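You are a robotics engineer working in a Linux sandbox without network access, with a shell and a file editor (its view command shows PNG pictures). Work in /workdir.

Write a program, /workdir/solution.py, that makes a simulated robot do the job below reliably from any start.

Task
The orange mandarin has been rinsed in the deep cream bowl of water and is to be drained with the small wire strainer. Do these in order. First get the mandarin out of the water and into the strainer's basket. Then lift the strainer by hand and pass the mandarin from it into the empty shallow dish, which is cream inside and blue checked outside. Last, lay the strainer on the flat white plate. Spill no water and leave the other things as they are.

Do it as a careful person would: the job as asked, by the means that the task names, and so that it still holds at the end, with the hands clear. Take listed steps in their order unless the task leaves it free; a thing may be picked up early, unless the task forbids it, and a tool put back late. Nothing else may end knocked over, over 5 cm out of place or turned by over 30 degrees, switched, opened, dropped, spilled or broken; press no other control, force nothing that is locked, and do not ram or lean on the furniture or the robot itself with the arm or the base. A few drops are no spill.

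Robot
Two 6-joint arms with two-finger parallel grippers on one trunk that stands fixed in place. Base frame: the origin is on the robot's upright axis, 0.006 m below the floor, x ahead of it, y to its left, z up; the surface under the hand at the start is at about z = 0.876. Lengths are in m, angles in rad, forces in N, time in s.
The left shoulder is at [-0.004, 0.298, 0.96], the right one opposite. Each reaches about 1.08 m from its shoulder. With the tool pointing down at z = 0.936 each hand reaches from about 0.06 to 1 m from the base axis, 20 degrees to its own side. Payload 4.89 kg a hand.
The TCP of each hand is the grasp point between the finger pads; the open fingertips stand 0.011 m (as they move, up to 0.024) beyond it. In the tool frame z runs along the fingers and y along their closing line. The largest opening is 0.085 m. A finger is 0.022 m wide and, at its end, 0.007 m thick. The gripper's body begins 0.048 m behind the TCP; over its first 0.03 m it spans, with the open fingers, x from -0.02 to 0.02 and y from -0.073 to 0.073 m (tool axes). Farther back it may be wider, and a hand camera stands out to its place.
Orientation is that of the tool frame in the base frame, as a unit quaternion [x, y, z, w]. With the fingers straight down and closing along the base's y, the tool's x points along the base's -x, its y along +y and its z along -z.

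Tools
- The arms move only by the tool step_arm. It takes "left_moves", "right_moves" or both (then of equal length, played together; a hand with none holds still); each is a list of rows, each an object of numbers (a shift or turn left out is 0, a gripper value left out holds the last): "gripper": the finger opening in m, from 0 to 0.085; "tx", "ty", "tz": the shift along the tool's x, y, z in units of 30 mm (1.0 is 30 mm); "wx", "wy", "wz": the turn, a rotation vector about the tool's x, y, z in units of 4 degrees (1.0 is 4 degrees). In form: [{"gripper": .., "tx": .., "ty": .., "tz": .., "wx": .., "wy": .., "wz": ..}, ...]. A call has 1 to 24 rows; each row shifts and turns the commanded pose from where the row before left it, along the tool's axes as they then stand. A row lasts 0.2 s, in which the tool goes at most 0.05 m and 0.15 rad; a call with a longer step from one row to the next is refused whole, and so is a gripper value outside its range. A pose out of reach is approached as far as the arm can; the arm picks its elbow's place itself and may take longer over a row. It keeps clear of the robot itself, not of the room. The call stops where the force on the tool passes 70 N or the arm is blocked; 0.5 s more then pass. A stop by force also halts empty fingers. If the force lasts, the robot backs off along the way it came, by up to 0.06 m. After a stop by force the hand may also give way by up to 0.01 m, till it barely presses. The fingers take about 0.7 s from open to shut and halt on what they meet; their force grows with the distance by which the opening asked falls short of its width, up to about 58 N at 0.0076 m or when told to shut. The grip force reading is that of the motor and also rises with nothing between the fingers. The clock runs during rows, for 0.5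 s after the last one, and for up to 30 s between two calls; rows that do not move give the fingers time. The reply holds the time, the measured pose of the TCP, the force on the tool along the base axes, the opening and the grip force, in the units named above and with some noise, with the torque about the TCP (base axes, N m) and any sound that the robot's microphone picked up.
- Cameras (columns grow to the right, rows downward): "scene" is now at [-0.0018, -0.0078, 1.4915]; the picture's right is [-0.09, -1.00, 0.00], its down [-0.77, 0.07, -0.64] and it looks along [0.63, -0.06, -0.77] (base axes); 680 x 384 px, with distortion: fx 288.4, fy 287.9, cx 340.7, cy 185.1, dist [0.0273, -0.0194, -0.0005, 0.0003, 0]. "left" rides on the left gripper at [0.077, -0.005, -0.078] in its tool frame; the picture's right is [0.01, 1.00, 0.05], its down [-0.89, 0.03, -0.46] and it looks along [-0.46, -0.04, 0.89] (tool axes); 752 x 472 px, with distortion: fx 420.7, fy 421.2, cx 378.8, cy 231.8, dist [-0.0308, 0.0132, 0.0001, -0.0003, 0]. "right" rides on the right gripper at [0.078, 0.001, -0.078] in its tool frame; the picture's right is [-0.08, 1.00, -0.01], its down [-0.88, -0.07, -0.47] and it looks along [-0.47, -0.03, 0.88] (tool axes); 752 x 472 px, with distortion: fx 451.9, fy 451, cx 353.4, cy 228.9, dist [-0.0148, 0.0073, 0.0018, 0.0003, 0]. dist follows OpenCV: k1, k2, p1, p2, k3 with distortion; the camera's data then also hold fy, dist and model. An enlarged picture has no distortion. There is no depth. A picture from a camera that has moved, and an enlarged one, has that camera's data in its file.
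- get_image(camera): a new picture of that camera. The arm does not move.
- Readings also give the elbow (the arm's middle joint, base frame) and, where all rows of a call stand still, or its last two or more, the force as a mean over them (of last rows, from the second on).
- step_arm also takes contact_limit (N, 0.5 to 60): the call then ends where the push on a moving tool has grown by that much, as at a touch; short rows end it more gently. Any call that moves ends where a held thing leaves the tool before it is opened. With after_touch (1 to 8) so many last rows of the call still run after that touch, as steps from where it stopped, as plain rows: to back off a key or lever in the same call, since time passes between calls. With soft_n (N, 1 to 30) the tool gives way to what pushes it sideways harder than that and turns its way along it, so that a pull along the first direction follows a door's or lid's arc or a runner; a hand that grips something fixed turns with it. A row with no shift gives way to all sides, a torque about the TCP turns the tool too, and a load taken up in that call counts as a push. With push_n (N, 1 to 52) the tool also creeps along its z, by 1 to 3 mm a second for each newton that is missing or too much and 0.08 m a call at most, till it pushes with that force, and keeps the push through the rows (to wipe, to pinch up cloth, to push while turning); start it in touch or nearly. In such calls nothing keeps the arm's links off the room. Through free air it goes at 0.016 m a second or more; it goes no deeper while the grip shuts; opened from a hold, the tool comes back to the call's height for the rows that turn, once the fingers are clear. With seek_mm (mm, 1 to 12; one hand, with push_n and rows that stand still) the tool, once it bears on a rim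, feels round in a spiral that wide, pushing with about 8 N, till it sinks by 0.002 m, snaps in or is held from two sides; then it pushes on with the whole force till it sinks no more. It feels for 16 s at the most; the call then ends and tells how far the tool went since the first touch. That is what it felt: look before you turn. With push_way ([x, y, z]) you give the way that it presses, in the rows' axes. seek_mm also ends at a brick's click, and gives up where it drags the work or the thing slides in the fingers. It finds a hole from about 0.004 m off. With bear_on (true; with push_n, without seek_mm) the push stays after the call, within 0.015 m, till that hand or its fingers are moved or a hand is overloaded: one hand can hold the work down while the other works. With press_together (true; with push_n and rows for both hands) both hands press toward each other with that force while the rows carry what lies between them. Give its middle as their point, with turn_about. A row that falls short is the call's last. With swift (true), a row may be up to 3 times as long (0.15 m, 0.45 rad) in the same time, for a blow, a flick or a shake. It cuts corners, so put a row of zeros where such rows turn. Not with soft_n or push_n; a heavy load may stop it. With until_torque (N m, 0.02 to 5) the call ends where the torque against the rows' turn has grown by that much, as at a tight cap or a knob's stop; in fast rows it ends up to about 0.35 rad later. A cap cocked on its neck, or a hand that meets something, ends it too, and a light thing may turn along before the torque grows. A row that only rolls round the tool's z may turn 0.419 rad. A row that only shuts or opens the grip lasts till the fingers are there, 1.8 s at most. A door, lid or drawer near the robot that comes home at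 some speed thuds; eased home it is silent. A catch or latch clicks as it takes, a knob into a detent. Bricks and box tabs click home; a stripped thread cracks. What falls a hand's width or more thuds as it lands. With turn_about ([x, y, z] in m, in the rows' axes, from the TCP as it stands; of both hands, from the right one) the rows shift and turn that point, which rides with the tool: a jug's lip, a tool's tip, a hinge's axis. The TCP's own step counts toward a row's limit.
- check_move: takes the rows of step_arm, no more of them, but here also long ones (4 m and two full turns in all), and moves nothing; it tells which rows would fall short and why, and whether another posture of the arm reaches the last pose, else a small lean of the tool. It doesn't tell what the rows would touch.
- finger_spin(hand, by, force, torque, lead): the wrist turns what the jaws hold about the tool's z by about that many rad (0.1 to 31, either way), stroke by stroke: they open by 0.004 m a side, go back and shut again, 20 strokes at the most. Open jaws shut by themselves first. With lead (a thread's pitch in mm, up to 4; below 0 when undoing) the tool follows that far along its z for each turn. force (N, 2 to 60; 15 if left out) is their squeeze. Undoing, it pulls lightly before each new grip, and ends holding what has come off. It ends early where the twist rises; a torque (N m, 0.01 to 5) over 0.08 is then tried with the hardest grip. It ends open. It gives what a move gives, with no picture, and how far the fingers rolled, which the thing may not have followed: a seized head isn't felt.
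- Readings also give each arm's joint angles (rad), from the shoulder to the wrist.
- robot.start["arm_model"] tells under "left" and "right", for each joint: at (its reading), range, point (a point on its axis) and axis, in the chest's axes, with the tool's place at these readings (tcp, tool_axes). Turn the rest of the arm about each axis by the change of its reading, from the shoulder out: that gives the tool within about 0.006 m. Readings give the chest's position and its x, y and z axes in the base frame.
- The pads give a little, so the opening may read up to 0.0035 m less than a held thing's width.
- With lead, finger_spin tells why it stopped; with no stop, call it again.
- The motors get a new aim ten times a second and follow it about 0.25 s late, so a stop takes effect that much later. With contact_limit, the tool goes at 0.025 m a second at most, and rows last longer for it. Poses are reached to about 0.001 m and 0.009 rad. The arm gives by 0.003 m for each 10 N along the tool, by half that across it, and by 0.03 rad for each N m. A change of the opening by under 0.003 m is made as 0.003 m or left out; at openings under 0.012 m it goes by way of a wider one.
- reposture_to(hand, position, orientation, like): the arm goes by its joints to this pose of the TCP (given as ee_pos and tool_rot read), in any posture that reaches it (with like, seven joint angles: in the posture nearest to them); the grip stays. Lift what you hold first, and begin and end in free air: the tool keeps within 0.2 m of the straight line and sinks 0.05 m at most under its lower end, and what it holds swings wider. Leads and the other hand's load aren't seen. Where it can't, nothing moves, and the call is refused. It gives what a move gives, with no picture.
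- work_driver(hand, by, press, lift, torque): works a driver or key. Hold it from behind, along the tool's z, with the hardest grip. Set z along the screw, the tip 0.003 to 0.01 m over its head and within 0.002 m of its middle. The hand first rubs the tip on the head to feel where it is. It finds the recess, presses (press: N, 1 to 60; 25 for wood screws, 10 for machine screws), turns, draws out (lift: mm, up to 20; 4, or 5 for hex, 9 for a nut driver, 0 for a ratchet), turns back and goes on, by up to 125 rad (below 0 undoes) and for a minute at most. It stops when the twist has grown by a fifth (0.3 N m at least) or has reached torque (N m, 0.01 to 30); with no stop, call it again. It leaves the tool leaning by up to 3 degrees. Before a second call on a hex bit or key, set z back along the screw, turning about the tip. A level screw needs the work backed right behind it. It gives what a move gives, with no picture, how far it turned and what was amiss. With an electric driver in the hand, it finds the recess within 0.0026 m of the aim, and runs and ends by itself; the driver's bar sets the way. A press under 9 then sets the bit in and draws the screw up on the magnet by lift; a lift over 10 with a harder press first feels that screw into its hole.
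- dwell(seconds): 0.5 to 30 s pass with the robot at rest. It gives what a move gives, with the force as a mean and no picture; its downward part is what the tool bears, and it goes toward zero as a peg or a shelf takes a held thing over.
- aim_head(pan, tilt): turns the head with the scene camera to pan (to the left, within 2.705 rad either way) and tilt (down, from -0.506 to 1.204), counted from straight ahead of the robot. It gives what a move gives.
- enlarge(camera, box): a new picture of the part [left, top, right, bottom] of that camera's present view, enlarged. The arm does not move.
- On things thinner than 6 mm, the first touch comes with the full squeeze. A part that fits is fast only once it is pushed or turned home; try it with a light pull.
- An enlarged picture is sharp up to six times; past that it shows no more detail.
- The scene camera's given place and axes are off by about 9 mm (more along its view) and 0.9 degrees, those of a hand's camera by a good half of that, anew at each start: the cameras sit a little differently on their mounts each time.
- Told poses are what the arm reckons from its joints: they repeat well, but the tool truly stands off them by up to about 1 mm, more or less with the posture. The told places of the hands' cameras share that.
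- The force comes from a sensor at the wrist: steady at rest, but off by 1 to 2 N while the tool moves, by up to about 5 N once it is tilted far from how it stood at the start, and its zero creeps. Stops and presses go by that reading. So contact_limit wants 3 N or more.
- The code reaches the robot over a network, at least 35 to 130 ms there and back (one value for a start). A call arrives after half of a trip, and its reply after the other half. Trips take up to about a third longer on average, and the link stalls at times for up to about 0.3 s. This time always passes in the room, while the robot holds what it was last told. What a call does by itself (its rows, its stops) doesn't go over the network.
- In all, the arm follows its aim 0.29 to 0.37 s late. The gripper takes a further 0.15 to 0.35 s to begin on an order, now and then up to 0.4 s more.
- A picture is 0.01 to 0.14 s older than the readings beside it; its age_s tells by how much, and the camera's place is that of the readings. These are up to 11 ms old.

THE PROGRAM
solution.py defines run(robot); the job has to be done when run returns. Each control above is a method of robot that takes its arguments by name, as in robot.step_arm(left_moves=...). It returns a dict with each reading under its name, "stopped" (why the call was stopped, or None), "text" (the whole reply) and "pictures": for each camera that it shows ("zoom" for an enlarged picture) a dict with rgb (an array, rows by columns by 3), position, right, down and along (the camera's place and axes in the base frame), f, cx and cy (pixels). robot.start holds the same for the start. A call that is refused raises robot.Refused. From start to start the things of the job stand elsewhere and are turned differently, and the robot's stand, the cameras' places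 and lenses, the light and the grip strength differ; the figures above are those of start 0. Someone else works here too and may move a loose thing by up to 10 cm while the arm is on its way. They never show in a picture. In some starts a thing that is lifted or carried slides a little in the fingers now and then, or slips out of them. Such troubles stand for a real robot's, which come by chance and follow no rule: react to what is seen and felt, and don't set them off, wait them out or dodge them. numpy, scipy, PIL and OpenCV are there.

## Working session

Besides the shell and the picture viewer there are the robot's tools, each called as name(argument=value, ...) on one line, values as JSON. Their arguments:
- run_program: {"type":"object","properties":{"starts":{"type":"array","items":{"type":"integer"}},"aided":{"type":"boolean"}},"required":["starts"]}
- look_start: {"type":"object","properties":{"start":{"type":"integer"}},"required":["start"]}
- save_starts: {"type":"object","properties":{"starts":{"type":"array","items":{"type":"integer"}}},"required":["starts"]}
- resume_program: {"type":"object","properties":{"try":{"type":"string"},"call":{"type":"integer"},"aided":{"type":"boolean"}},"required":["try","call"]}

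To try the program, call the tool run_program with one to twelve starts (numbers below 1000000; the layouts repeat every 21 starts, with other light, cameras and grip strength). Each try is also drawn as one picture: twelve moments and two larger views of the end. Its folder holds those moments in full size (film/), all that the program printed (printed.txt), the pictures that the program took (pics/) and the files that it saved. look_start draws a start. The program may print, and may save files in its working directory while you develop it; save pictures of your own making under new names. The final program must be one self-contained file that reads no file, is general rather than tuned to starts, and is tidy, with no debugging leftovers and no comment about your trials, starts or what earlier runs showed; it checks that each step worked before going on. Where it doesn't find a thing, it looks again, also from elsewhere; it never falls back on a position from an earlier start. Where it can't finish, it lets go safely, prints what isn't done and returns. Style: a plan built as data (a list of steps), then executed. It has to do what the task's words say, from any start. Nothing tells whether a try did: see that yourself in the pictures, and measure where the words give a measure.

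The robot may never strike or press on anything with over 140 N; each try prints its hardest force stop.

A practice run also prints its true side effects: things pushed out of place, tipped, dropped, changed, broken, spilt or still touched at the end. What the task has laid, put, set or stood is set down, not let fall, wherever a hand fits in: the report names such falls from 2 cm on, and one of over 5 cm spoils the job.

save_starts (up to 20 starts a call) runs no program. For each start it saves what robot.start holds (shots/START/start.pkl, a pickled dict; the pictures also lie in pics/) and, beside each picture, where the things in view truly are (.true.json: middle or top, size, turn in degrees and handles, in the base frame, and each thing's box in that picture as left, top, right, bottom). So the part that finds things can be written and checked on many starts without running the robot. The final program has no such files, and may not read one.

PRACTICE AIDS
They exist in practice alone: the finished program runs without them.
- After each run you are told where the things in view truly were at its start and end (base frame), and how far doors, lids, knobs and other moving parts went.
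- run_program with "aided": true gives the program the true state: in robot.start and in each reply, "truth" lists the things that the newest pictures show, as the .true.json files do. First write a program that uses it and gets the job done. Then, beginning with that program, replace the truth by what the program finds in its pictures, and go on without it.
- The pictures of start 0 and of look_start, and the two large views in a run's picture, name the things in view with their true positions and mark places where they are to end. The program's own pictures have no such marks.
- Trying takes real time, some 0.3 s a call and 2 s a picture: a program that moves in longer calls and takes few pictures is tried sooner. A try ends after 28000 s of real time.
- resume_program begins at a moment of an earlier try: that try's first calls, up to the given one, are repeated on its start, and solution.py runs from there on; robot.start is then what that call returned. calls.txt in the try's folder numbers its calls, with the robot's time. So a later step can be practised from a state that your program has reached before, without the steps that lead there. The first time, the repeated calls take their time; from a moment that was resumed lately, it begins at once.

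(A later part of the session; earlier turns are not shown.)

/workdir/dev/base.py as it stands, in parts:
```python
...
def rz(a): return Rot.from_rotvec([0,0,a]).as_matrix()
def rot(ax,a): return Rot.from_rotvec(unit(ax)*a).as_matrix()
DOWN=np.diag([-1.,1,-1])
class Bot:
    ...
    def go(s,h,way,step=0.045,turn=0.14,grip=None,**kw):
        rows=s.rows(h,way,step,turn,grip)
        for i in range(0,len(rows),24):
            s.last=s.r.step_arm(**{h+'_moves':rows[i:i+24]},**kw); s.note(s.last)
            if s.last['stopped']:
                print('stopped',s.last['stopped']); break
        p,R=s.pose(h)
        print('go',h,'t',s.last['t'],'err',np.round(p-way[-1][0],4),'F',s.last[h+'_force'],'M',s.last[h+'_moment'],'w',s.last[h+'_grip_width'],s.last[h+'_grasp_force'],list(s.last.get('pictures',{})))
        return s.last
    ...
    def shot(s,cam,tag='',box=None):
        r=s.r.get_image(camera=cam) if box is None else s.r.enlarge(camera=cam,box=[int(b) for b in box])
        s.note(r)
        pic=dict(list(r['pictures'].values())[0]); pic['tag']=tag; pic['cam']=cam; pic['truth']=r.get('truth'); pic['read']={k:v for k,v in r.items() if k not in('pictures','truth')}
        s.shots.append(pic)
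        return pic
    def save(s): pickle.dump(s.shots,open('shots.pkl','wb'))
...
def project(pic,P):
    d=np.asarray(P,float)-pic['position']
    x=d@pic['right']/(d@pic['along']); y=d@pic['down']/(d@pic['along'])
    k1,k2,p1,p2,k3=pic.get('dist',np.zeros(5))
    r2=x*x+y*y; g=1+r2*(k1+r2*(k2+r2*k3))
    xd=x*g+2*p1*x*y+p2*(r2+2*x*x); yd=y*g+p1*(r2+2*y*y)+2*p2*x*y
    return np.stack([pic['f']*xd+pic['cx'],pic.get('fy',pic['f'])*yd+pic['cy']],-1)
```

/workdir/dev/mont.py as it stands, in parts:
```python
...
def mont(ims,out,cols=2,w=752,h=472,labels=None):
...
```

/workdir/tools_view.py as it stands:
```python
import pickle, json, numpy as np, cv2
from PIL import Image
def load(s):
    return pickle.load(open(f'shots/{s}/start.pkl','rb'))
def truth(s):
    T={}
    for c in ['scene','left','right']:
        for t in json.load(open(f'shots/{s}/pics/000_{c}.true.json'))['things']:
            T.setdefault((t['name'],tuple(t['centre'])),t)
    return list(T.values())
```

View /tmp/a.png

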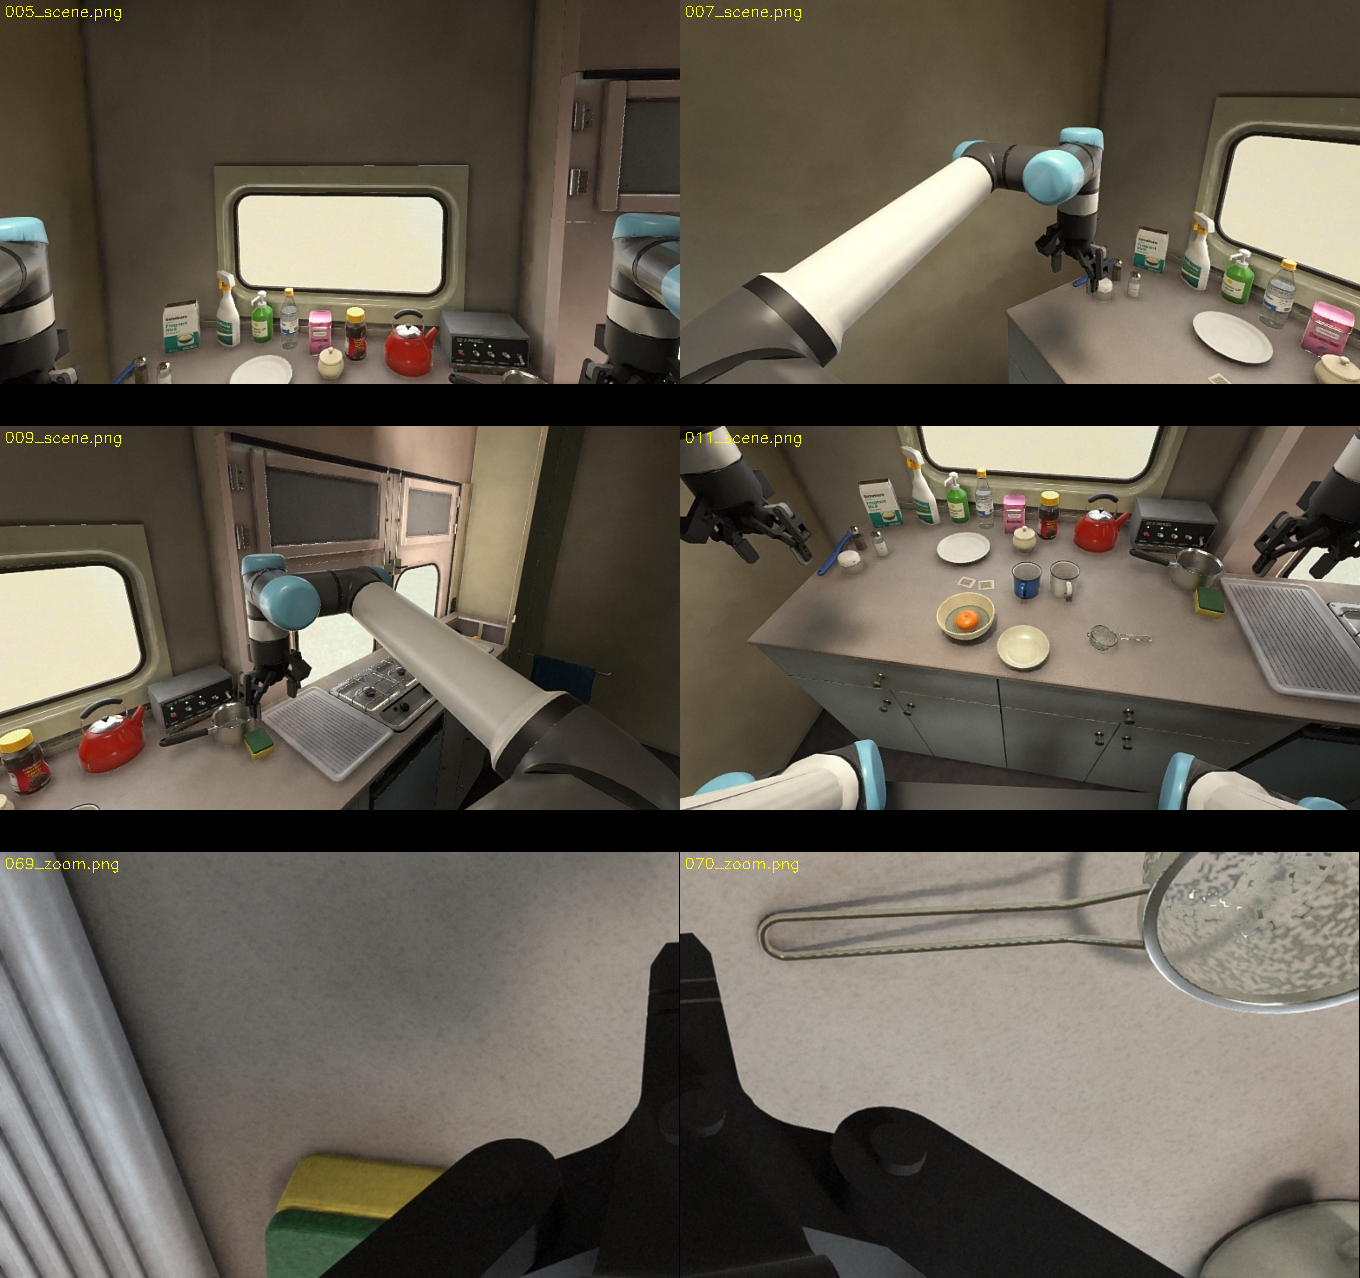

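```bash
cd /workdir && python3 -c "
from tools_view import *
from scipy.spatial.transform import Rotation as Rot
np.set_printoptions(precision=3,suppress=True)
for s in range(0,21,2):
    d=load(s); o=[s,d['pictures']['scene']['f'],d['pictures']['scene']['rgb'].shape[:2]]
    for h in ('left','right'):
        R=Rot.from_quat(d[h+'_tool_rot']).as_matrix(); p=d['pictures'][h]
        o+=[p['f'],p['rgb'].shape[:2],R.T@(p['position']-d[h+'_ee_pos']),R.T@p['along']]
    print(*o)
"
cat > dev/e4.py <<'E'
def look(b,h,t,dist,dyaw=0):
    base=np.array([0.06,0.42 if h=='left' else -0.42])
    yaw=np.arctan2(*(t[:2]-base)[::-1])+dyaw
    lean=0.3 if np.linalg.norm(t[:2]-base)>0.72 else 0
    R=rz(yaw)@rot([0,1,0],-lean)@DOWN
    a=np.radians(19)
    p=t-R@(b.mount[h][0]+dist*np.array([-np.sin(a),0,np.cos(a)]))
    b.go(h,[(p,R)])
def run(robot):
    b=Bot(robot)
    b.go('left',[([0.4,0.42,1.2],DOWN)]); b.go('right',[([0.4,-0.42,1.2],DOWN)])
    robot.aim_head(pan=0.0,tilt=0.82); p=b.shot('scene','scene')
    T0={k:np.array(v['centre']) for k,v in b.T.items()}
    for y0,y1 in ((-0.55,0.12),(-0.08,0.62)):
        uv=project(p,[[x,y,0.87] for x in (0.3,1.0) for y in (y0,y1)])
        b.shot('scene','zoom',box=[*np.maximum(uv.min(0),0),*np.minimum(uv.max(0),[679,383])])
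    C=lambda n: np.array(b.T[n]['centre'])
    b.shot('left','park'); b.shot('right','park')
    look(b,'right',C('tea strainer'),0.32); b.shot('right','strainer')
    look(b,'right',C('tea strainer'),0.25,1.2); b.shot('right','strainer')
    look(b,'right',C('checked dish'),0.28); b.shot('right','dish')
    b.go('right',[([0.4,-0.42,1.2],DOWN)])
    look(b,'left',C('side plate'),0.36); b.shot('left','plate')
    look(b,'left',C('mandarin'),0.3); b.shot('left','bowl')
    look(b,'left',C('checked dish'),0.28); b.shot('left','dish')
    look(b,'left',C('tea strainer'),0.32); b.shot('left','strainer')
    for k in ('tea strainer','checked dish','side plate','mandarin','cereal bowl'):
        if np.linalg.norm(C(k)-T0[k])>0.002: print('MOVED',k,T0[k],C(k))
    b.save()
E
sed -i "s/        print('go',h/        if np.linalg.norm(p-way[-1][0])>0.005: print('go',h/; s/pic\['read'\]={k:v for k,v in r.items()/pic['read']={k:v for k,v in s.last.items()/" dev/base.py
cat dev/base.py dev/e4.py > solution.py
```

```text
0 288.4 (384, 680) 420.7 (472, 752) [ 0.078 -0.005 -0.077] [-0.458 -0.04   0.888] 451.9 (472, 752) [ 0.077  0.001 -0.078] [-0.468 -0.034  0.883]
2 305.4 (384, 680) 449.5 (472, 752) [ 0.086  0.002 -0.079] [-0.463 -0.02   0.886] 406.1 (472, 752) [ 0.082 -0.003 -0.076] [-0.464  0.04   0.885]
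4 315.7 (384, 680) 419.1 (472, 752) [ 0.085 -0.    -0.077] [-0.459 -0.023  0.888] 436.5 (472, 752) [ 0.079 -0.005 -0.078] [-0.359 -0.053  0.932]
6 287.2 (384, 680) 375.4 (472, 752) [ 0.079 -0.002 -0.078] [-0.416  0.045  0.908] 400.4 (472, 752) [ 0.082  0.001 -0.079] [-0.484  0.03   0.875]
8 262.7 (384, 680) 441.5 (472, 752) [ 0.084 -0.003 -0.077] [-0.49 -0.06  0.87] 456.8 (472, 752) [ 0.084  0.004 -0.081] [-0.375 -0.033  0.926]
10 293.0 (384, 680) 405.4 (472, 752) [ 0.076 -0.002 -0.075] [-0.483  0.062  0.873] 405.1 (472, 752) [ 0.077  0.002 -0.077] [-0.462  0.009  0.887]
12 276.4 (384, 680) 373.9 (472, 752) [ 0.084 -0.004 -0.081] [-0.367  0.035  0.929] 414.2 (472, 752) [ 0.086 -0.002 -0.082] [-0.387  0.005  0.922]
14 305.2 (384, 680) 409.4 (472, 752) [ 0.081 -0.    -0.077] [-0.424 -0.017  0.905] 367.1 (472, 752) [ 0.078 -0.005 -0.075] [-0.471 -0.022  0.882]
16 252.7 (384, 680) 365.2 (472, 752) [ 0.077 -0.003 -0.075] [-0.395 -0.041  0.918] 384.0 (472, 752) [ 0.079 -0.007 -0.08 ] [-0.377  0.003  0.926]
18 306.6 (384, 680) 383.2 (472, 752) [ 0.083 -0.003 -0.076] [-0.403  0.023  0.915] 413.6 (472, 752) [ 0.081  0.001 -0.076] [-0.352  0.027  0.936]
20 307.7 (384, 680) 421.7 (472, 752) [ 0.083 -0.004 -0.077] [-0.421  0.029  0.907] 433.0 (472, 752) [ 0.084 -0.007 -0.079] [-0.422 -0.047  0.905]
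```

run_program(starts=[21,22,23,24,25,26], aided=true)

```text
start 21: the program ran to its end; ended at 25 s after 23 calls; force stops 0; side effects: none; picture: runs/006_start21/film.png
truly, at the start (base frame, m): mandarin middle [0.522, 0.158, 0.907], turned -112.0 degrees; tea strainer middle [0.492, -0.244, 0.9], turned 100.0 degrees; checked dish middle [0.45, 0.006, 0.891], turned 119.0 degrees; side plate middle [0.886, 0.233, 0.886], turned -120.0 degrees; cereal bowl middle [0.522, 0.158, 0.91], turned -112.0 degrees; tea bag middle [0.713, 0.196, 0.879]; tea bag middle [0.703, 0.132, 0.879]; enamel mug middle [0.669, 0.006, 0.916], turned 168.0 degrees; enamel mug middle [0.68, -0.112, 0.916], turned -172.0 degrees; sponge middle [0.639, -0.531, 0.892]; utensil drawer middle [0.594, 0.384, 0.746], slid to 0.0 (shut 0.0, open 0.36)
truly, at the end (base frame, m): mandarin middle [0.522, 0.158, 0.907], turned -112.0 degrees; tea strainer middle [0.492, -0.244, 0.9], turned 100.0 degrees; checked dish middle [0.45, 0.006, 0.891], turned 119.0 degrees; side plate middle [0.886, 0.233, 0.886], turned -120.0 degrees; enamel mug middle [0.68, -0.112, 0.916], turned -172.0 degrees; enamel mug middle [0.669, 0.006, 0.916], turned 168.0 degrees; linen drawer middle [0.518, -0.287, 0.746], slid to 0.0 (shut 0.0, open 0.36); cereal bowl middle [0.522, 0.158, 0.91], turned -112.0 degrees; sponge middle [0.639, -0.531, 0.892]
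truly, parts that move: utensil drawer slides from 0 (shut) to 360 (open) mm: 0 at the start, 0 to 0 on the way, 0 at the end; linen drawer slides from 0 (shut) to 360 (open) mm: 0 at the start, 0 to 0 on the way, 0 at the end; washing-up liquid pump slides from 0 (shut) to 13 (open) mm: -0 at the start, -0 to -0 on the way, -0 at the end

start 22: the program ran to its end; ended at 23 s after 23 calls; force stops 0; side effects: none; picture: runs/006_start22/film.png
truly, at the start (base frame, m): mandarin middle [0.454, 0.226, 0.897], turned -73.0 degrees; tea strainer middle [0.408, -0.219, 0.889], turned 106.0 degrees; checked dish middle [0.405, 0.035, 0.881], turned 99.0 degrees; side plate middle [0.791, 0.32, 0.876], turned 114.0 degrees; cereal bowl middle [0.454, 0.226, 0.9], turned -73.0 degrees; enamel mug middle [0.672, 0.115, 0.906], turned 134.0 degrees; tea bag middle [0.637, 0.201, 0.869]; tea bag middle [0.641, 0.266, 0.869]; enamel mug middle [0.705, -0.099, 0.906], turned -125.0 degrees
truly, at the end (base frame, m): mandarin middle [0.454, 0.226, 0.897], turned -73.0 degrees; tea strainer middle [0.408, -0.219, 0.889], turned 106.0 degrees; checked dish middle [0.405, 0.035, 0.881], turned 99.0 degrees; side plate middle [0.791, 0.32, 0.876], turned 114.0 degrees; linen drawer middle [0.491, -0.234, 0.736], slid to 0.0 (shut 0.0, open 0.36); milk pan middle [0.69, -0.419, 0.911], turned 30.0 degrees; enamel mug middle [0.705, -0.099, 0.906], turned -125.0 degrees; sponge middle [0.645, -0.489, 0.883]; cereal bowl middle [0.454, 0.226, 0.9], turned -73.0 degrees; draining board middle [0.559, -0.672, 0.871], turned -91.0 degrees
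truly, parts that move: linen drawer slides from 0 (shut) to 360 (open) mm: 0 at the start, 0 to 0 on the way, 0 at the end; washing-up liquid pump slides from 0 (shut) to 13 (open) mm: -0 at the start, -0 to -0 on the way, -0 at the end; utensil drawer slides from 0 (shut) to 360 (open) mm: 0 at the start, 0 to 0 on the way, 0 at the end

start 23: the program ran to its end; ended at 24 s after 23 calls; force stops 0; side effects: none; picture: runs/006_start23/film.png
truly, at the start (base frame, m): mandarin middle [0.533, 0.228, 0.9], turned -91.0 degrees; tea strainer middle [0.57, -0.173, 0.892], turned 39.0 degrees; checked dish middle [0.442, 0.05, 0.884], turned 17.0 degrees; side plate middle [0.793, 0.434, 0.879], turned -40.0 degrees; cereal bowl middle [0.533, 0.228, 0.903], turned -91.0 degrees; enamel mug middle [0.671, 0.124, 0.909], turned 163.0 degrees; tea bag middle [0.697, 0.218, 0.872]; tea bag middle [0.699, 0.283, 0.872]; milk pan middle [0.798, -0.315, 0.916], turned 40.0 degrees; sugar bowl lid middle [0.879, 0.15, 0.95], turned -93.0 degrees; sponge middle [0.712, -0.446, 0.905]; enamel mug middle [0.788, -0.002, 0.909], turned -148.0 degrees
truly, at the end (base frame, m): mandarin middle [0.533, 0.228, 0.9], turned -91.0 degrees; tea strainer middle [0.57, -0.173, 0.892], turned 39.0 degrees; checked dish middle [0.442, 0.05, 0.884], turned 17.0 degrees; side plate middle [0.793, 0.434, 0.879], turned -40.0 degrees; enamel mug middle [0.671, 0.124, 0.909], turned 163.0 degrees; enamel mug middle [0.788, -0.002, 0.909], turned -148.0 degrees; linen drawer middle [0.568, -0.222, 0.739], slid to 0.0 (shut 0.0, open 0.36); cereal bowl middle [0.533, 0.228, 0.903], turned -91.0 degrees; milk pan middle [0.798, -0.315, 0.916], turned 40.0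 degrees; sponge middle [0.712, -0.446, 0.905]; tea bag middle [0.697, 0.218, 0.872]
truly, parts that move: linen drawer slides from 0 (shut) to 360 (open) mm: 0 at the start, 0 to 0 on the way, 0 at the end; main switch turns from 0 (shut) to 48 (open) degrees: 48 at the start, 48 to 48 on the way, 48 at the end; dial turns from 0 (shut) to 355 (open) degrees: 0 at the start, 0 to 0 on the way, 0 at the end; washing-up liquid pump slides from 0 (shut) to 13 (open) mm: -0 at the start, -0 to -0 on the way, -0 at the end; utensil drawer slides from 0 (shut) to 360 (open) mm: 0 at the start, 0 to 0 on the way, 0 at the end

start 24: the program ran to its end; ended at 23 s after 23 calls; force stops 0; side effects: none; picture: runs/006_start24/film.png
truly, at the start (base frame, m): mandarin middle [0.457, 0.22, 0.906], turned -83.0 degrees; tea strainer middle [0.532, -0.269, 0.899], turned -171.0 degrees; checked dish middle [0.5, -0.066, 0.89], turned 22.0 degrees; side plate middle [0.676, 0.406, 0.885], turned 159.0 degrees; cereal bowl middle [0.457, 0.22, 0.909], turned -83.0 degrees; sponge middle [0.61, -0.455, 0.891]; milk pan middle [0.796, -0.359, 0.924], turned 46.0 degrees; tea bag middle [0.642, 0.181, 0.878]; tea bag middle [0.646, 0.246, 0.878]; enamel mug middle [0.71, -0.06, 0.915], turned -169.0 degrees; enamel mug middle [0.664, 0.078, 0.915], turned 143.0 degrees; linen drawer middle [0.498, -0.254, 0.746], slid to 0.0 (shut 0.0, open 0.36)
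truly, at the end (base frame, m): mandarin middle [0.457, 0.22, 0.906], turned -83.0 degrees; tea strainer middle [0.532, -0.269, 0.899], turned -171.0 degrees; checked dish middle [0.5, -0.066, 0.89], turned 22.0 degrees; side plate middle [0.676, 0.406, 0.885], turned 159.0 degrees; enamel mug middle [0.71, -0.06, 0.915], turned -169.0 degrees; sponge middle [0.61, -0.455, 0.891]; linen drawer middle [0.498, -0.254, 0.746], slid to 0.0 (shut 0.0, open 0.36); enamel mug middle [0.664, 0.078, 0.915], turned 143.0 degrees; milk pan middle [0.796, -0.359, 0.924], turned 46.0 degrees
truly, parts that move: linen drawer slides from 0 (shut) to 360 (open) mm: 0 at the start, 0 to 0 on the way, 0 at the end; main switch turns from 0 (shut) to 48 (open) degrees: 48 at the start, 48 to 48 on the way, 48 at the end; water pump switch turns from 0 (shut) to 48 (open) degrees: 48 at the start, 48 to 48 on the way, 48 at the end; fridge switch turns from 0 (shut) to 48 (open) degrees: 48 at the start, 48 to 48 on the way, 48 at the end; bench light switch turns from 0 (shut) to 48 (open) degrees: 48 at the start, 48 to 48 on the way, 48 at the end; washing-up liquid pump slides from 0 (shut) to 13 (open) mm: -0 at the start, -0 to -0 on the way, -0 at the end; dial turns from 0 (shut) to 355 (open) degrees: 0 at the start, 0 to 0 on the way, 0 at the end; spray bottle trigger turns from 0 (shut) to 20 (open) degrees: -0 at the start, -0 to -0 on the way, -0 at the end

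start 25: the program ran to its end; ended at 24 s after 23 calls; force stops 0; side effects: none; picture: runs/006_start25/film.png
truly, at the start (base frame, m): mandarin middle [0.493, 0.228, 0.9], turned -97.0 degrees; tea strainer middle [0.455, -0.2, 0.893], turned 156.0 degrees; checked dish middle [0.415, 0.047, 0.885], turned 176.0 degrees; side plate middle [0.781, 0.356, 0.879], turned 150.0 degrees; cereal bowl middle [0.493, 0.228, 0.903], turned -97.0 degrees; enamel mug middle [0.679, 0.134, 0.909], turned -174.0 degrees; tea bag middle [0.644, 0.226, 0.872]; tea bag middle [0.645, 0.291, 0.872]; enamel mug middle [0.671, -0.027, 0.909], turned -131.0 degrees
truly, at the end (base frame, m): mandarin middle [0.493, 0.228, 0.9], turned -97.0 degrees; tea strainer middle [0.455, -0.2, 0.893], turned 156.0 degrees; checked dish middle [0.415, 0.047, 0.885], turned 176.0 degrees; side plate middle [0.781, 0.356, 0.879], turned 150.0 degrees; enamel mug middle [0.671, -0.027, 0.909], turned -131.0 degrees; linen drawer middle [0.526, -0.217, 0.74], slid to 0.0 (shut 0.0, open 0.36); sponge middle [0.647, -0.431, 0.886]; cereal bowl middle [0.493, 0.228, 0.903], turned -97.0 degrees; enamel mug middle [0.679, 0.134, 0.909], turned -174.0 degrees
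truly, parts that move: linen drawer slides from 0 (shut) to 360 (open) mm: 0 at the start, 0 to 0 on the way, 0 at the end; washing-up liquid pump slides from 0 (shut) to 13 (open) mm: -0 at the start, -0 to -0 on the way, -0 at the end; dial turns from 0 (shut) to 355 (open) degrees: 0 at the start, 0 to 0 on the way, 0 at the end; utensil drawer slides from 0 (shut) to 360 (open) mm: 0 at the start, 0 to 0 on the way, 0 at the end

start 26: the program ran to its end; ended at 24 s after 23 calls; force stops 0; side effects: none; picture: runs/006_start26/film.png
truly, at the start (base frame, m): mandarin middle [0.457, 0.228, 0.906], turned -90.0 degrees; tea strainer middle [0.455, -0.231, 0.898], turned 153.0 degrees; checked dish middle [0.43, 0.038, 0.89], turned -72.0 degrees; side plate middle [0.786, 0.272, 0.885], turned -80.0 degrees; cereal bowl middle [0.457, 0.229, 0.909], turned -90.0 degrees; enamel mug middle [0.668, 0.147, 0.915], turned 153.0 degrees; enamel mug middle [0.651, -0.013, 0.915], turned -170.0 degrees; tea bag middle [0.647, 0.22, 0.878]; sponge middle [0.72, -0.442, 0.891]; tea bag middle [0.644, 0.285, 0.878]; linen drawer middle [0.552, -0.229, 0.745], slid to 0.0 (shut 0.0, open 0.36)
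truly, at the end (base frame, m): mandarin middle [0.457, 0.228, 0.906], turned -90.0 degrees; tea strainer middle [0.455, -0.231, 0.898], turned 153.0 degrees; checked dish middle [0.43, 0.038, 0.89], turned -72.0 degrees; side plate middle [0.786, 0.272, 0.885], turned -80.0 degrees; enamel mug middle [0.651, -0.013, 0.915], turned -170.0 degrees; linen drawer middle [0.552, -0.229, 0.745], slid to 0.0 (shut 0.0, open 0.36); cereal bowl middle [0.457, 0.229, 0.909], turned -90.0 degrees; sponge middle [0.72, -0.442, 0.891]; enamel mug middle [0.668, 0.147, 0.915], turned 153.0 degrees
truly, parts that move: linen drawer slides from 0 (shut) to 360 (open) mm: 0 at the start, 0 to 0 on the way, 0 at the end; dial turns from 0 (shut) to 355 (open) degrees: 0 at the start, 0 to 0 on the way, 0 at the end; utensil drawer slides from 0 (shut) to 360 (open) mm: 0 at the start, 0 to 0 on the way, 0 at the end
```

run_program(starts=[27,30,32,35,36,40], aided=true)

```text
start 27: the program ran to its end; ended at 22 s after 23 calls; force stops 0; side effects: none; picture: runs/007_start27/film.png
truly, at the start (base frame, m): mandarin middle [0.489, 0.149, 0.892], turned -94.0 degrees; tea strainer middle [0.431, -0.289, 0.885], turned 174.0 degrees; checked dish middle [0.396, -0.112, 0.877], turned -91.0 degrees; side plate middle [0.818, 0.19, 0.871], turned -69.0 degrees; sponge middle [0.597, -0.511, 0.88]; milk pan middle [0.691, -0.408, 0.91], turned 90.0 degrees; fridge switch middle [0.844, -0.506, 0.931], turned to 48.0 degrees (shut 0.0, open 48.0); bench light switch middle [0.839, -0.552, 0.931], turned to 48.0 degrees (shut 0.0, open 48.0); water pump switch middle [0.849, -0.461, 0.931], turned to 48.0 degrees (shut 0.0, open 48.0); cereal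 bowl middle [0.489, 0.149, 0.895], turned -94.0 degrees; main switch middle [0.854, -0.416, 0.931], turned to 48.0 degrees (shut 0.0, open 48.0); aisle light switch middle [0.834, -0.597, 0.92], turned to -0.0 degrees (shut 0.0, open 48.0); kettle lid middle [0.825, -0.268, 0.974], turned 131.0 degrees; stove kettle middle [0.834, -0.278, 0.953], turned 131.0 degrees; draining board middle [0.487, -0.741, 0.867], turned -96.0 degrees; enamel mug middle [0.637, -0.017, 0.901], turned 172.0 degrees
truly, at the end (base frame, m): mandarin middle [0.489, 0.149, 0.892], turned -94.0 degrees; tea strainer middle [0.431, -0.289, 0.885], turned 174.0 degrees; checked dish middle [0.396, -0.112, 0.877], turned -91.0 degrees; side plate middle [0.818, 0.19, 0.871], turned -69.0 degrees; enamel mug middle [0.681, -0.127, 0.901], turned -172.0 degrees; linen drawer middle [0.458, -0.298, 0.732], slid to 0.0 (shut 0.0, open 0.36); enamel mug middle [0.637, -0.017, 0.901], turned 172.0 degrees; sponge middle [0.597, -0.511, 0.88]; milk pan middle [0.691, -0.408, 0.91], turned 90.0 degrees; cereal bowl middle [0.489, 0.149, 0.895], turned -94.0 degrees
truly, parts that move: fridge switch turns from 0 (shut) to 48 (open) degrees: 48 at the start, 48 to 48 on the way, 48 at the end; bench light switch turns from 0 (shut) to 48 (open) degrees: 48 at the start, 48 to 48 on the way, 48 at the end; water pump switch turns from 0 (shut) to 48 (open) degrees: 48 at the start, 48 to 48 on the way, 48 at the end; main switch turns from 0 (shut) to 48 (open) degrees: 48 at the start, 48 to 48 on the way, 48 at the end; aisle light switch turns from 0 (shut) to 48 (open) degrees: -0 at the start, -0 to -0 on the way, -0 at the end; linen drawer slides from 0 (shut) to 360 (open) mm: 0 at the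 start, 0 to 0 on the way, 0 at the end; washing-up liquid pump slides from 0 (shut) to 13 (open) mm: -0 at the start, -0 to -0 on the way, -0 at the end; utensil drawer slides from 0 (shut) to 360 (open) mm: 0 at the start, 0 to 0 on the way, 0 at the end

start 30: the program ran to its end; ended at 24 s after 23 calls; force stops 0; side effects: none; picture: runs/007_start30/film.png
truly, at the start (base frame, m): mandarin middle [0.503, 0.207, 0.895], turned -90.0 degrees; tea strainer middle [0.52, -0.113, 0.887], turned 138.0 degrees; checked dish middle [0.428, 0.059, 0.879], turned -82.0 degrees; side plate middle [0.81, 0.47, 0.873], turned 75.0 degrees; cereal bowl middle [0.503, 0.207, 0.897], turned -90.0 degrees; tea bag middle [0.66, 0.283, 0.867]; enamel mug middle [0.686, -0.038, 0.903], turned -110.0 degrees; tea bag middle [0.662, 0.218, 0.867]; enamel mug middle [0.703, 0.138, 0.903], turned -174.0 degrees; kettle lid middle [0.913, -0.128, 0.976], turned 75.0 degrees
truly, at the end (base frame, m): mandarin middle [0.503, 0.207, 0.895], turned -90.0 degrees; tea strainer middle [0.52, -0.113, 0.887], turned 138.0 degrees; checked dish middle [0.428, 0.059, 0.879], turned -82.0 degrees; side plate middle [0.81, 0.47, 0.873], turned 75.0 degrees; enamel mug middle [0.686, -0.038, 0.903], turned -110.0 degrees; cereal bowl middle [0.503, 0.207, 0.897], turned -90.0 degrees; enamel mug middle [0.703, 0.138, 0.903], turned -174.0 degrees; linen drawer middle [0.559, -0.228, 0.734], slid to 0.0 (shut 0.0, open 0.36); sugar bowl lid middle [0.85, 0.082, 0.94], turned -77.0 degrees; tea bag middle [0.662, 0.218, 0.867]; kettle lid middle [0.913, -0.128, 0.976], turned 75.0 degrees; stove kettle middle [0.909, -0.141, 0.955], turned 75.0 degrees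; sugar bowl middle [0.85, 0.082, 0.896], turned -77.0 degrees
truly, parts that move: linen drawer slides from 0 (shut) to 360 (open) mm: 0 at the start, 0 to 0 on the way, 0 at the end; dial turns from 0 (shut) to 355 (open) degrees: 0 at the start, 0 to 0 on the way, 0 at the end; washing-up liquid pump slides from 0 (shut) to 13 (open) mm: -0 at the start, -0 to -0 on the way, -0 at the end; spray bottle trigger turns from 0 (shut) to 20 (open) degrees: -0 at the start, -0 to -0 on the way, -0 at the end; utensil drawer slides from 0 (shut) to 360 (open) mm: 0 at the start, 0 to 0 on the way, 0 at the end

start 32: the program ran to its end; ended at 23 s after 23 calls; force stops 0; side effects: none; picture: runs/007_start32/film.png
truly, at the start (base frame, m): mandarin middle [0.583, 0.182, 0.894], turned -77.0 degrees; tea strainer middle [0.512, -0.178, 0.887], turned -77.0 degrees; checked dish middle [0.506, 0.024, 0.878], turned 87.0 degrees; side plate middle [0.892, 0.24, 0.873], turned -37.0 degrees; cereal bowl middle [0.583, 0.182, 0.897], turned -77.0 degrees; enamel mug middle [0.708, 0.047, 0.903], turned 141.0 degrees; tea bag middle [0.728, 0.157, 0.866]; tea bag middle [0.735, 0.221, 0.866]; enamel mug middle [0.723, -0.128, 0.903], turned -140.0 degrees; sugar bowl lid middle [0.886, 0.016, 0.937], turned -108.0 degrees
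truly, at the end (base frame, m): mandarin middle [0.583, 0.182, 0.894], turned -77.0 degrees; tea strainer middle [0.512, -0.178, 0.887], turned -77.0 degrees; checked dish middle [0.506, 0.024, 0.878], turned 87.0 degrees; side plate middle [0.892, 0.24, 0.873], turned -37.0 degrees; enamel mug middle [0.723, -0.128, 0.903], turned -140.0 degrees; enamel mug middle [0.708, 0.047, 0.903], turned 141.0 degrees; cereal bowl middle [0.583, 0.182, 0.897], turned -77.0 degrees; linen drawer middle [0.559, -0.27, 0.734], slid to 0.0 (shut 0.0, open 0.36); sponge middle [0.69, -0.508, 0.879]; tea bag middle [0.728, 0.157, 0.866]
truly, parts that move: linen drawer slides from 0 (shut) to 360 (open) mm: 0 at the start, 0 to 0 on the way, 0 at the end; washing-up liquid pump slides from 0 (shut) to 13 (open) mm: -0 at the start, -0 to -0 on the way, -0 at the end; utensil drawer slides from 0 (shut) to 360 (open) mm: 0 at the start, 0 to 0 on the way, 0 at the end

start 35: the program ran to its end; ended at 23 s after 23 calls; force stops 0; side effects: none; picture: runs/007_start35/film.png
truly, at the start (base frame, m): mandarin middle [0.517, 0.094, 0.894], turned -85.0 degrees; tea strainer middle [0.448, -0.359, 0.887], turned 36.0 degrees; checked dish middle [0.484, -0.102, 0.878], turned -58.0 degrees; side plate middle [0.858, 0.235, 0.873], turned 83.0 degrees; cereal bowl middle [0.517, 0.094, 0.897], turned -85.0 degrees; tea bag middle [0.671, 0.072, 0.866]; sponge middle [0.628, -0.592, 0.879]; tea bag middle [0.68, 0.136, 0.866]; milk pan middle [0.73, -0.453, 0.909], turned 98.0 degrees; enamel mug middle [0.74, -0.045, 0.903], turned -169.0 degrees; enamel mug middle [0.682, -0.217, 0.903], turned 173.0 degrees
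truly, at the end (base frame, m): mandarin middle [0.517, 0.094, 0.894], turned -85.0 degrees; tea strainer middle [0.448, -0.359, 0.887], turned 36.0 degrees; checked dish middle [0.484, -0.102, 0.878], turned -58.0 degrees; side plate middle [0.858, 0.235, 0.873], turned 83.0 degrees; enamel mug middle [0.682, -0.217, 0.903], turned 173.0 degrees; linen drawer middle [0.499, -0.353, 0.734], slid to 0.0 (shut 0.0, open 0.36); sponge middle [0.628, -0.592, 0.879]; cereal bowl middle [0.517, 0.094, 0.897], turned -85.0 degrees; milk pan middle [0.73, -0.453, 0.909], turned 98.0 degrees
truly, parts that move: linen drawer slides from 0 (shut) to 360 (open) mm: 0 at the start, 0 to 0 on the way, 0 at the end; washing-up liquid pump slides from 0 (shut) to 13 (open) mm: -0 at the start, -0 to -0 on the way, -0 at the end; dial turns from 0 (shut) to 355 (open) degrees: 0 at the start, 0 to 0 on the way, 0 at the end; spray bottle trigger turns from 0 (shut) to 20 (open) degrees: -0 at the start, -0 to -0 on the way, -0 at the end; utensil drawer slides from 0 (shut) to 360 (open) mm: 0 at the start, 0 to 0 on the way, 0 at the end

start 36: the program ran to its end; ended at 22 s after 23 calls; force stops 0; side effects: none; picture: runs/007_start36/film.png
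truly, at the start (base frame, m): mandarin middle [0.423, 0.235, 0.906], turned -96.0 degrees; tea strainer middle [0.448, -0.123, 0.899], turned -93.0 degrees; checked dish middle [0.406, 0.08, 0.89], turned 94.0 degrees; side plate middle [0.669, 0.467, 0.885], turned 7.0 degrees; cereal bowl middle [0.423, 0.235, 0.909], turned -96.0 degrees; tea bag middle [0.601, 0.311, 0.878]; tea bag middle [0.604, 0.246, 0.878]; sponge middle [0.677, -0.415, 0.891]; enamel mug middle [0.669, 0.166, 0.915], turned 113.0 degrees; enamel mug middle [0.612, -0.023, 0.915], turned -112.0 degrees; milk pan middle [0.824, -0.3, 0.924], turned 105.0 degrees; linen drawer middle [0.509, -0.202, 0.745], slid to 0.0 (shut 0.0, open 0.36)
truly, at the end (base frame, m): mandarin middle [0.423, 0.235, 0.906], turned -96.0 degrees; tea strainer middle [0.448, -0.123, 0.899], turned -93.0 degrees; checked dish middle [0.406, 0.08, 0.89], turned 94.0 degrees; side plate middle [0.669, 0.467, 0.885], turned 7.0 degrees; enamel mug middle [0.612, -0.023, 0.915], turned -112.0 degrees; linen drawer middle [0.509, -0.202, 0.745], slid to 0.0 (shut 0.0, open 0.36); cereal bowl middle [0.423, 0.235, 0.909], turned -96.0 degrees; sponge middle [0.677, -0.415, 0.891]; enamel mug middle [0.669, 0.166, 0.915], turned 113.0 degrees; draining board middle [0.626, -0.63, 0.88], turned -84.0 degrees
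truly, parts that move: linen drawer slides from 0 (shut) to 360 (open) mm: 0 at the start, 0 to 0 on the way, 0 at the end; dial turns from 0 (shut) to 355 (open) degrees: 0 at the start, 0 to 0 on the way, 0 at the end; washing-up liquid pump slides from 0 (shut) to 13 (open) mm: -0 at the start, -0 to -0 on the way, -0 at the end; spray bottle trigger turns from 0 (shut) to 20 (open) degrees: -0 at the start, -0 to -0 on the way, -0 at the end; utensil drawer slides from 0 (shut) to 360 (open) mm: 0 at the start, 0 to 0 on the way, 0 at the end

start 40: the program ran to its end; ended at 26 s after 23 calls; force stops 0; side effects: none; picture: runs/007_start40/film.png
truly, at the start (base frame, m): mandarin middle [0.449, 0.269, 0.903], turned -102.0 degrees; tea strainer middle [0.381, -0.136, 0.896], turned 74.0 degrees; checked dish middle [0.454, 0.067, 0.887], turned 17.0 degrees; side plate middle [0.726, 0.503, 0.882], turned -174.0 degrees; cereal bowl middle [0.449, 0.269, 0.906], turned -102.0 degrees; tea bag middle [0.613, 0.302, 0.875]; tea bag middle [0.613, 0.237, 0.875]; enamel mug middle [0.662, 0.157, 0.912], turned 180.0 degrees; dial middle [0.63, 0.704, 0.92], turned to 0.0 degrees (shut 0.0, open 355.0); washing-up liquid pump middle [0.918, 0.452, 1.044], slid to -0.0 (shut 0.0, open 0.013); enamel mug middle [0.723, -0.014, 0.912], turned -81.0 degrees; kitchen timer middle [0.63, 0.704, 0.889], turned -78.0 degrees; utensil drawer middle [0.464, 0.466, 0.743], slid to 0.0 (shut 0.0, open 0.36); lid middle [0.963, 0.334, 1.082], turned -41.0 degrees; salt shaker middle [0.769, 0.674, 0.914], turned -75.0 degrees; sugar bowl lid middle [0.788, 0.126, 0.944], turned -45.0 degrees
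truly, at the end (base frame, m): mandarin middle [0.449, 0.269, 0.903], turned -102.0 degrees; tea strainer middle [0.381, -0.136, 0.896], turned 74.0 degrees; checked dish middle [0.454, 0.067, 0.887], turned 17.0 degrees; side plate middle [0.726, 0.503, 0.882], turned -174.0 degrees; sponge middle [0.66, -0.428, 0.888]; linen drawer middle [0.5, -0.208, 0.743], slid to 0.0 (shut 0.0, open 0.36); enamel mug middle [0.723, -0.014, 0.912], turned -81.0 degrees; draining board middle [0.6, -0.64, 0.877], turned -87.0 degrees
truly, parts that move: dial turns from 0 (shut) to 355 (open) degrees: 0 at the start, 0 to 0 on the way, 0 at the end; washing-up liquid pump slides from 0 (shut) to 13 (open) mm: -0 at the start, -0 to -0 on the way, -0 at the end; utensil drawer slides from 0 (shut) to 360 (open) mm: 0 at the start, 0 to 0 on the way, 0 at the end; linen drawer slides from 0 (shut) to 360 (open) mm: 0 at the start, 0 to 0 on the way, 0 at the end; spray bottle trigger turns from 0 (shut) to 20 (open) degrees: -0 at the start, -0 to -0 on the way, -0 at the end
```

```bash
cd /workdir && cat runs/00[67]*/printed.txt | cut -c1-200; cat > dev/data.py <<'E'
import glob,pickle,numpy as np
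from scipy.spatial.transform import Rotation as Rot
def sets(pat='/workdir/runs/00[67]_*'):
    for d in sorted(glob.glob(pat)):
        S=pickle.load(open(d+'/shots.pkl','rb')); T={}
        for p in S:
            for t in p['truth'] or []: T[t['name']]=t
        yield d.split('start')[-1],S,T
def tool(p):
    h=p['cam']; r=p['read']
    return np.array(r[h+'_ee_pos']),Rot.from_quat(r[h+'_tool_rot']).as_matrix()
E
cd dev; python3 -c "
from data import *; from mont import mont
ims=[];L=[]
for n,S,T in sets():
    print(n,[T[k]['size'] for k in ('mandarin','tea strainer','checked dish')],[p['rgb'].shape for p in S[:2]],S[1]['f'])
    ims+= [S[5]['rgb']]; L+=[n]
mont(ims,'/tmp/a.png',3,500,314,L)
"
```

```text
21 [[0.062, 0.062, 0.046], [0.184, 0.065, 0.047], [0.132, 0.129, 0.031]] [(384, 680, 3), (385, 680, 3)] 648.2
22 [[0.062, 0.062, 0.046], [0.184, 0.065, 0.047], [0.132, 0.129, 0.031]] [(384, 680, 3), (385, 680, 3)] 656.7
23 [[0.062, 0.062, 0.046], [0.184, 0.065, 0.047], [0.132, 0.129, 0.031]] [(384, 680, 3), (385, 680, 3)] 642.2
24 [[0.062, 0.062, 0.046], [0.184, 0.065, 0.047], [0.132, 0.129, 0.031]] [(384, 680, 3), (385, 680, 3)] 656.7
25 [[0.062, 0.062, 0.046], [0.184, 0.065, 0.047], [0.132, 0.129, 0.031]] [(384, 680, 3), (385, 680, 3)] 650.5
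26 [[0.062, 0.062, 0.046], [0.184, 0.065, 0.047], [0.132, 0.129, 0.031]] [(384, 680, 3), (385, 680, 3)] 654.5
27 [[0.062, 0.062, 0.046], [0.184, 0.065, 0.047], [0.132, 0.129, 0.031]] [(384, 680, 3), (385, 680, 3)] 653.2
30 [[0.062, 0.062, 0.046], [0.184, 0.065, 0.047], [0.132, 0.129, 0.031]] [(384, 680, 3), (385, 680, 3)] 653.6
32 [[0.062, 0.062, 0.046], [0.184, 0.065, 0.047], [0.132, 0.129, 0.031]] [(384, 680, 3), (385, 680, 3)] 657.5
35 [[0.062, 0.062, 0.046], [0.184, 0.065, 0.047], [0.132, 0.129, 0.031]] [(384, 680, 3), (385, 680, 3)] 657.9
36 [[0.062, 0.062, 0.046], [0.184, 0.065, 0.047], [0.132, 0.129, 0.031]] [(384, 680, 3), (385, 680, 3)] 659.4
40 [[0.062, 0.062, 0.046], [0.184, 0.065, 0.047], [0.132, 0.129, 0.031]] [(384, 680, 3), (385, 680, 3)] 658.8
```

View /tmp/a.png

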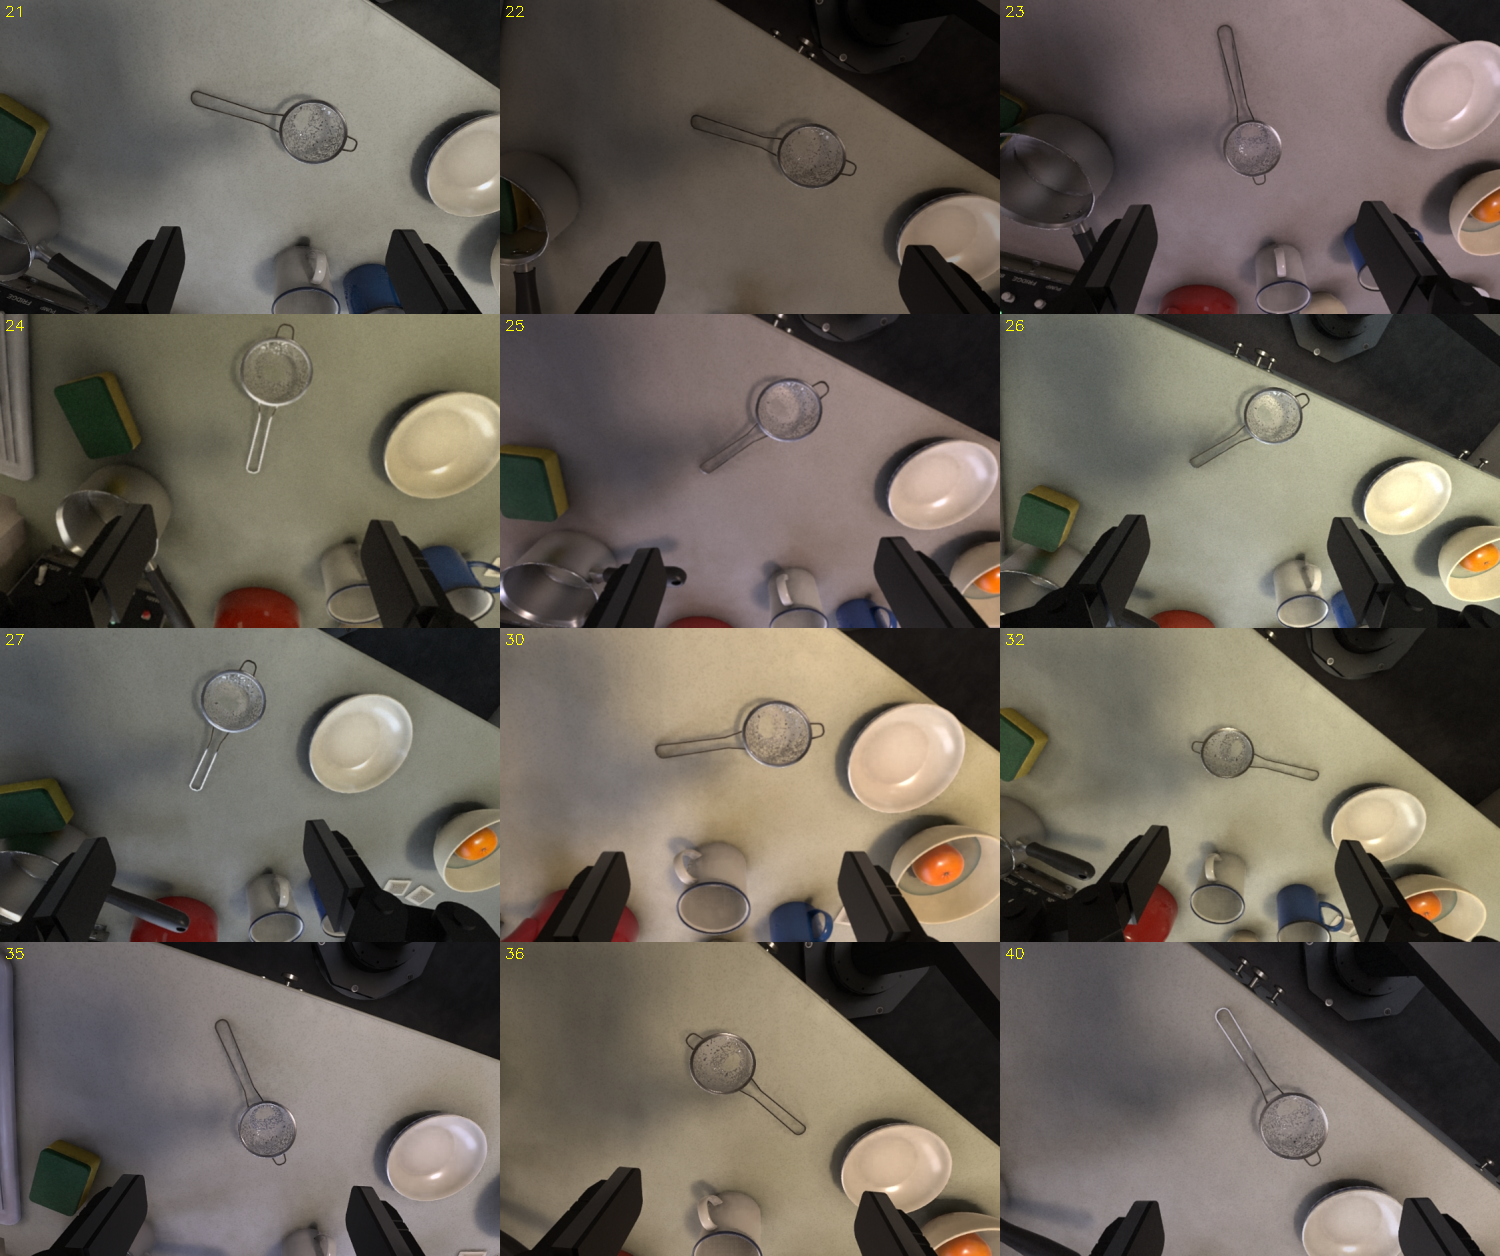

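```bash
cd /workdir/dev; cat > f1.py <<'E'
from data import *; from mont import mont; from base import project
import cv2
ims=[]
for n,S,T in list(sets())[:8:3]:
  for h in ('right',):
    P=[p for p in S if p['cam']==h]
    im=np.mean([p['rgb']/p['rgb'].mean() for p in P],0)
    im=(np.clip(im/im.max()*1.3,0,1)**0.55*255).astype(np.uint8)
    p=P[0]; t,R=tool(p)
    k=3
    im=cv2.resize(im,None,fx=k,fy=k,interpolation=cv2.INTER_CUBIC)
    for sg in (-1,1):
        for x in (-.011,.011):
            for y in (.0426,.0496):
                for z in (.011,-.0265):
                    uv=project(p,t+R@[x,sg*y,z]); cv2.circle(im,tuple(((uv+.5)*k).astype(int)),3,(255,0,0) if y<.045 else (0,255,0),-1)
        c=(project(p,t+R@[0,sg*.046,-.008])*k).astype(int)
        ims.append(im[c[1]-260:c[1]+240,max(0,c[0]-250):c[0]+250])
mont(ims,'/tmp/a.png',3,500,500)
E
python3 f1.py
```

```text
(no output)
```

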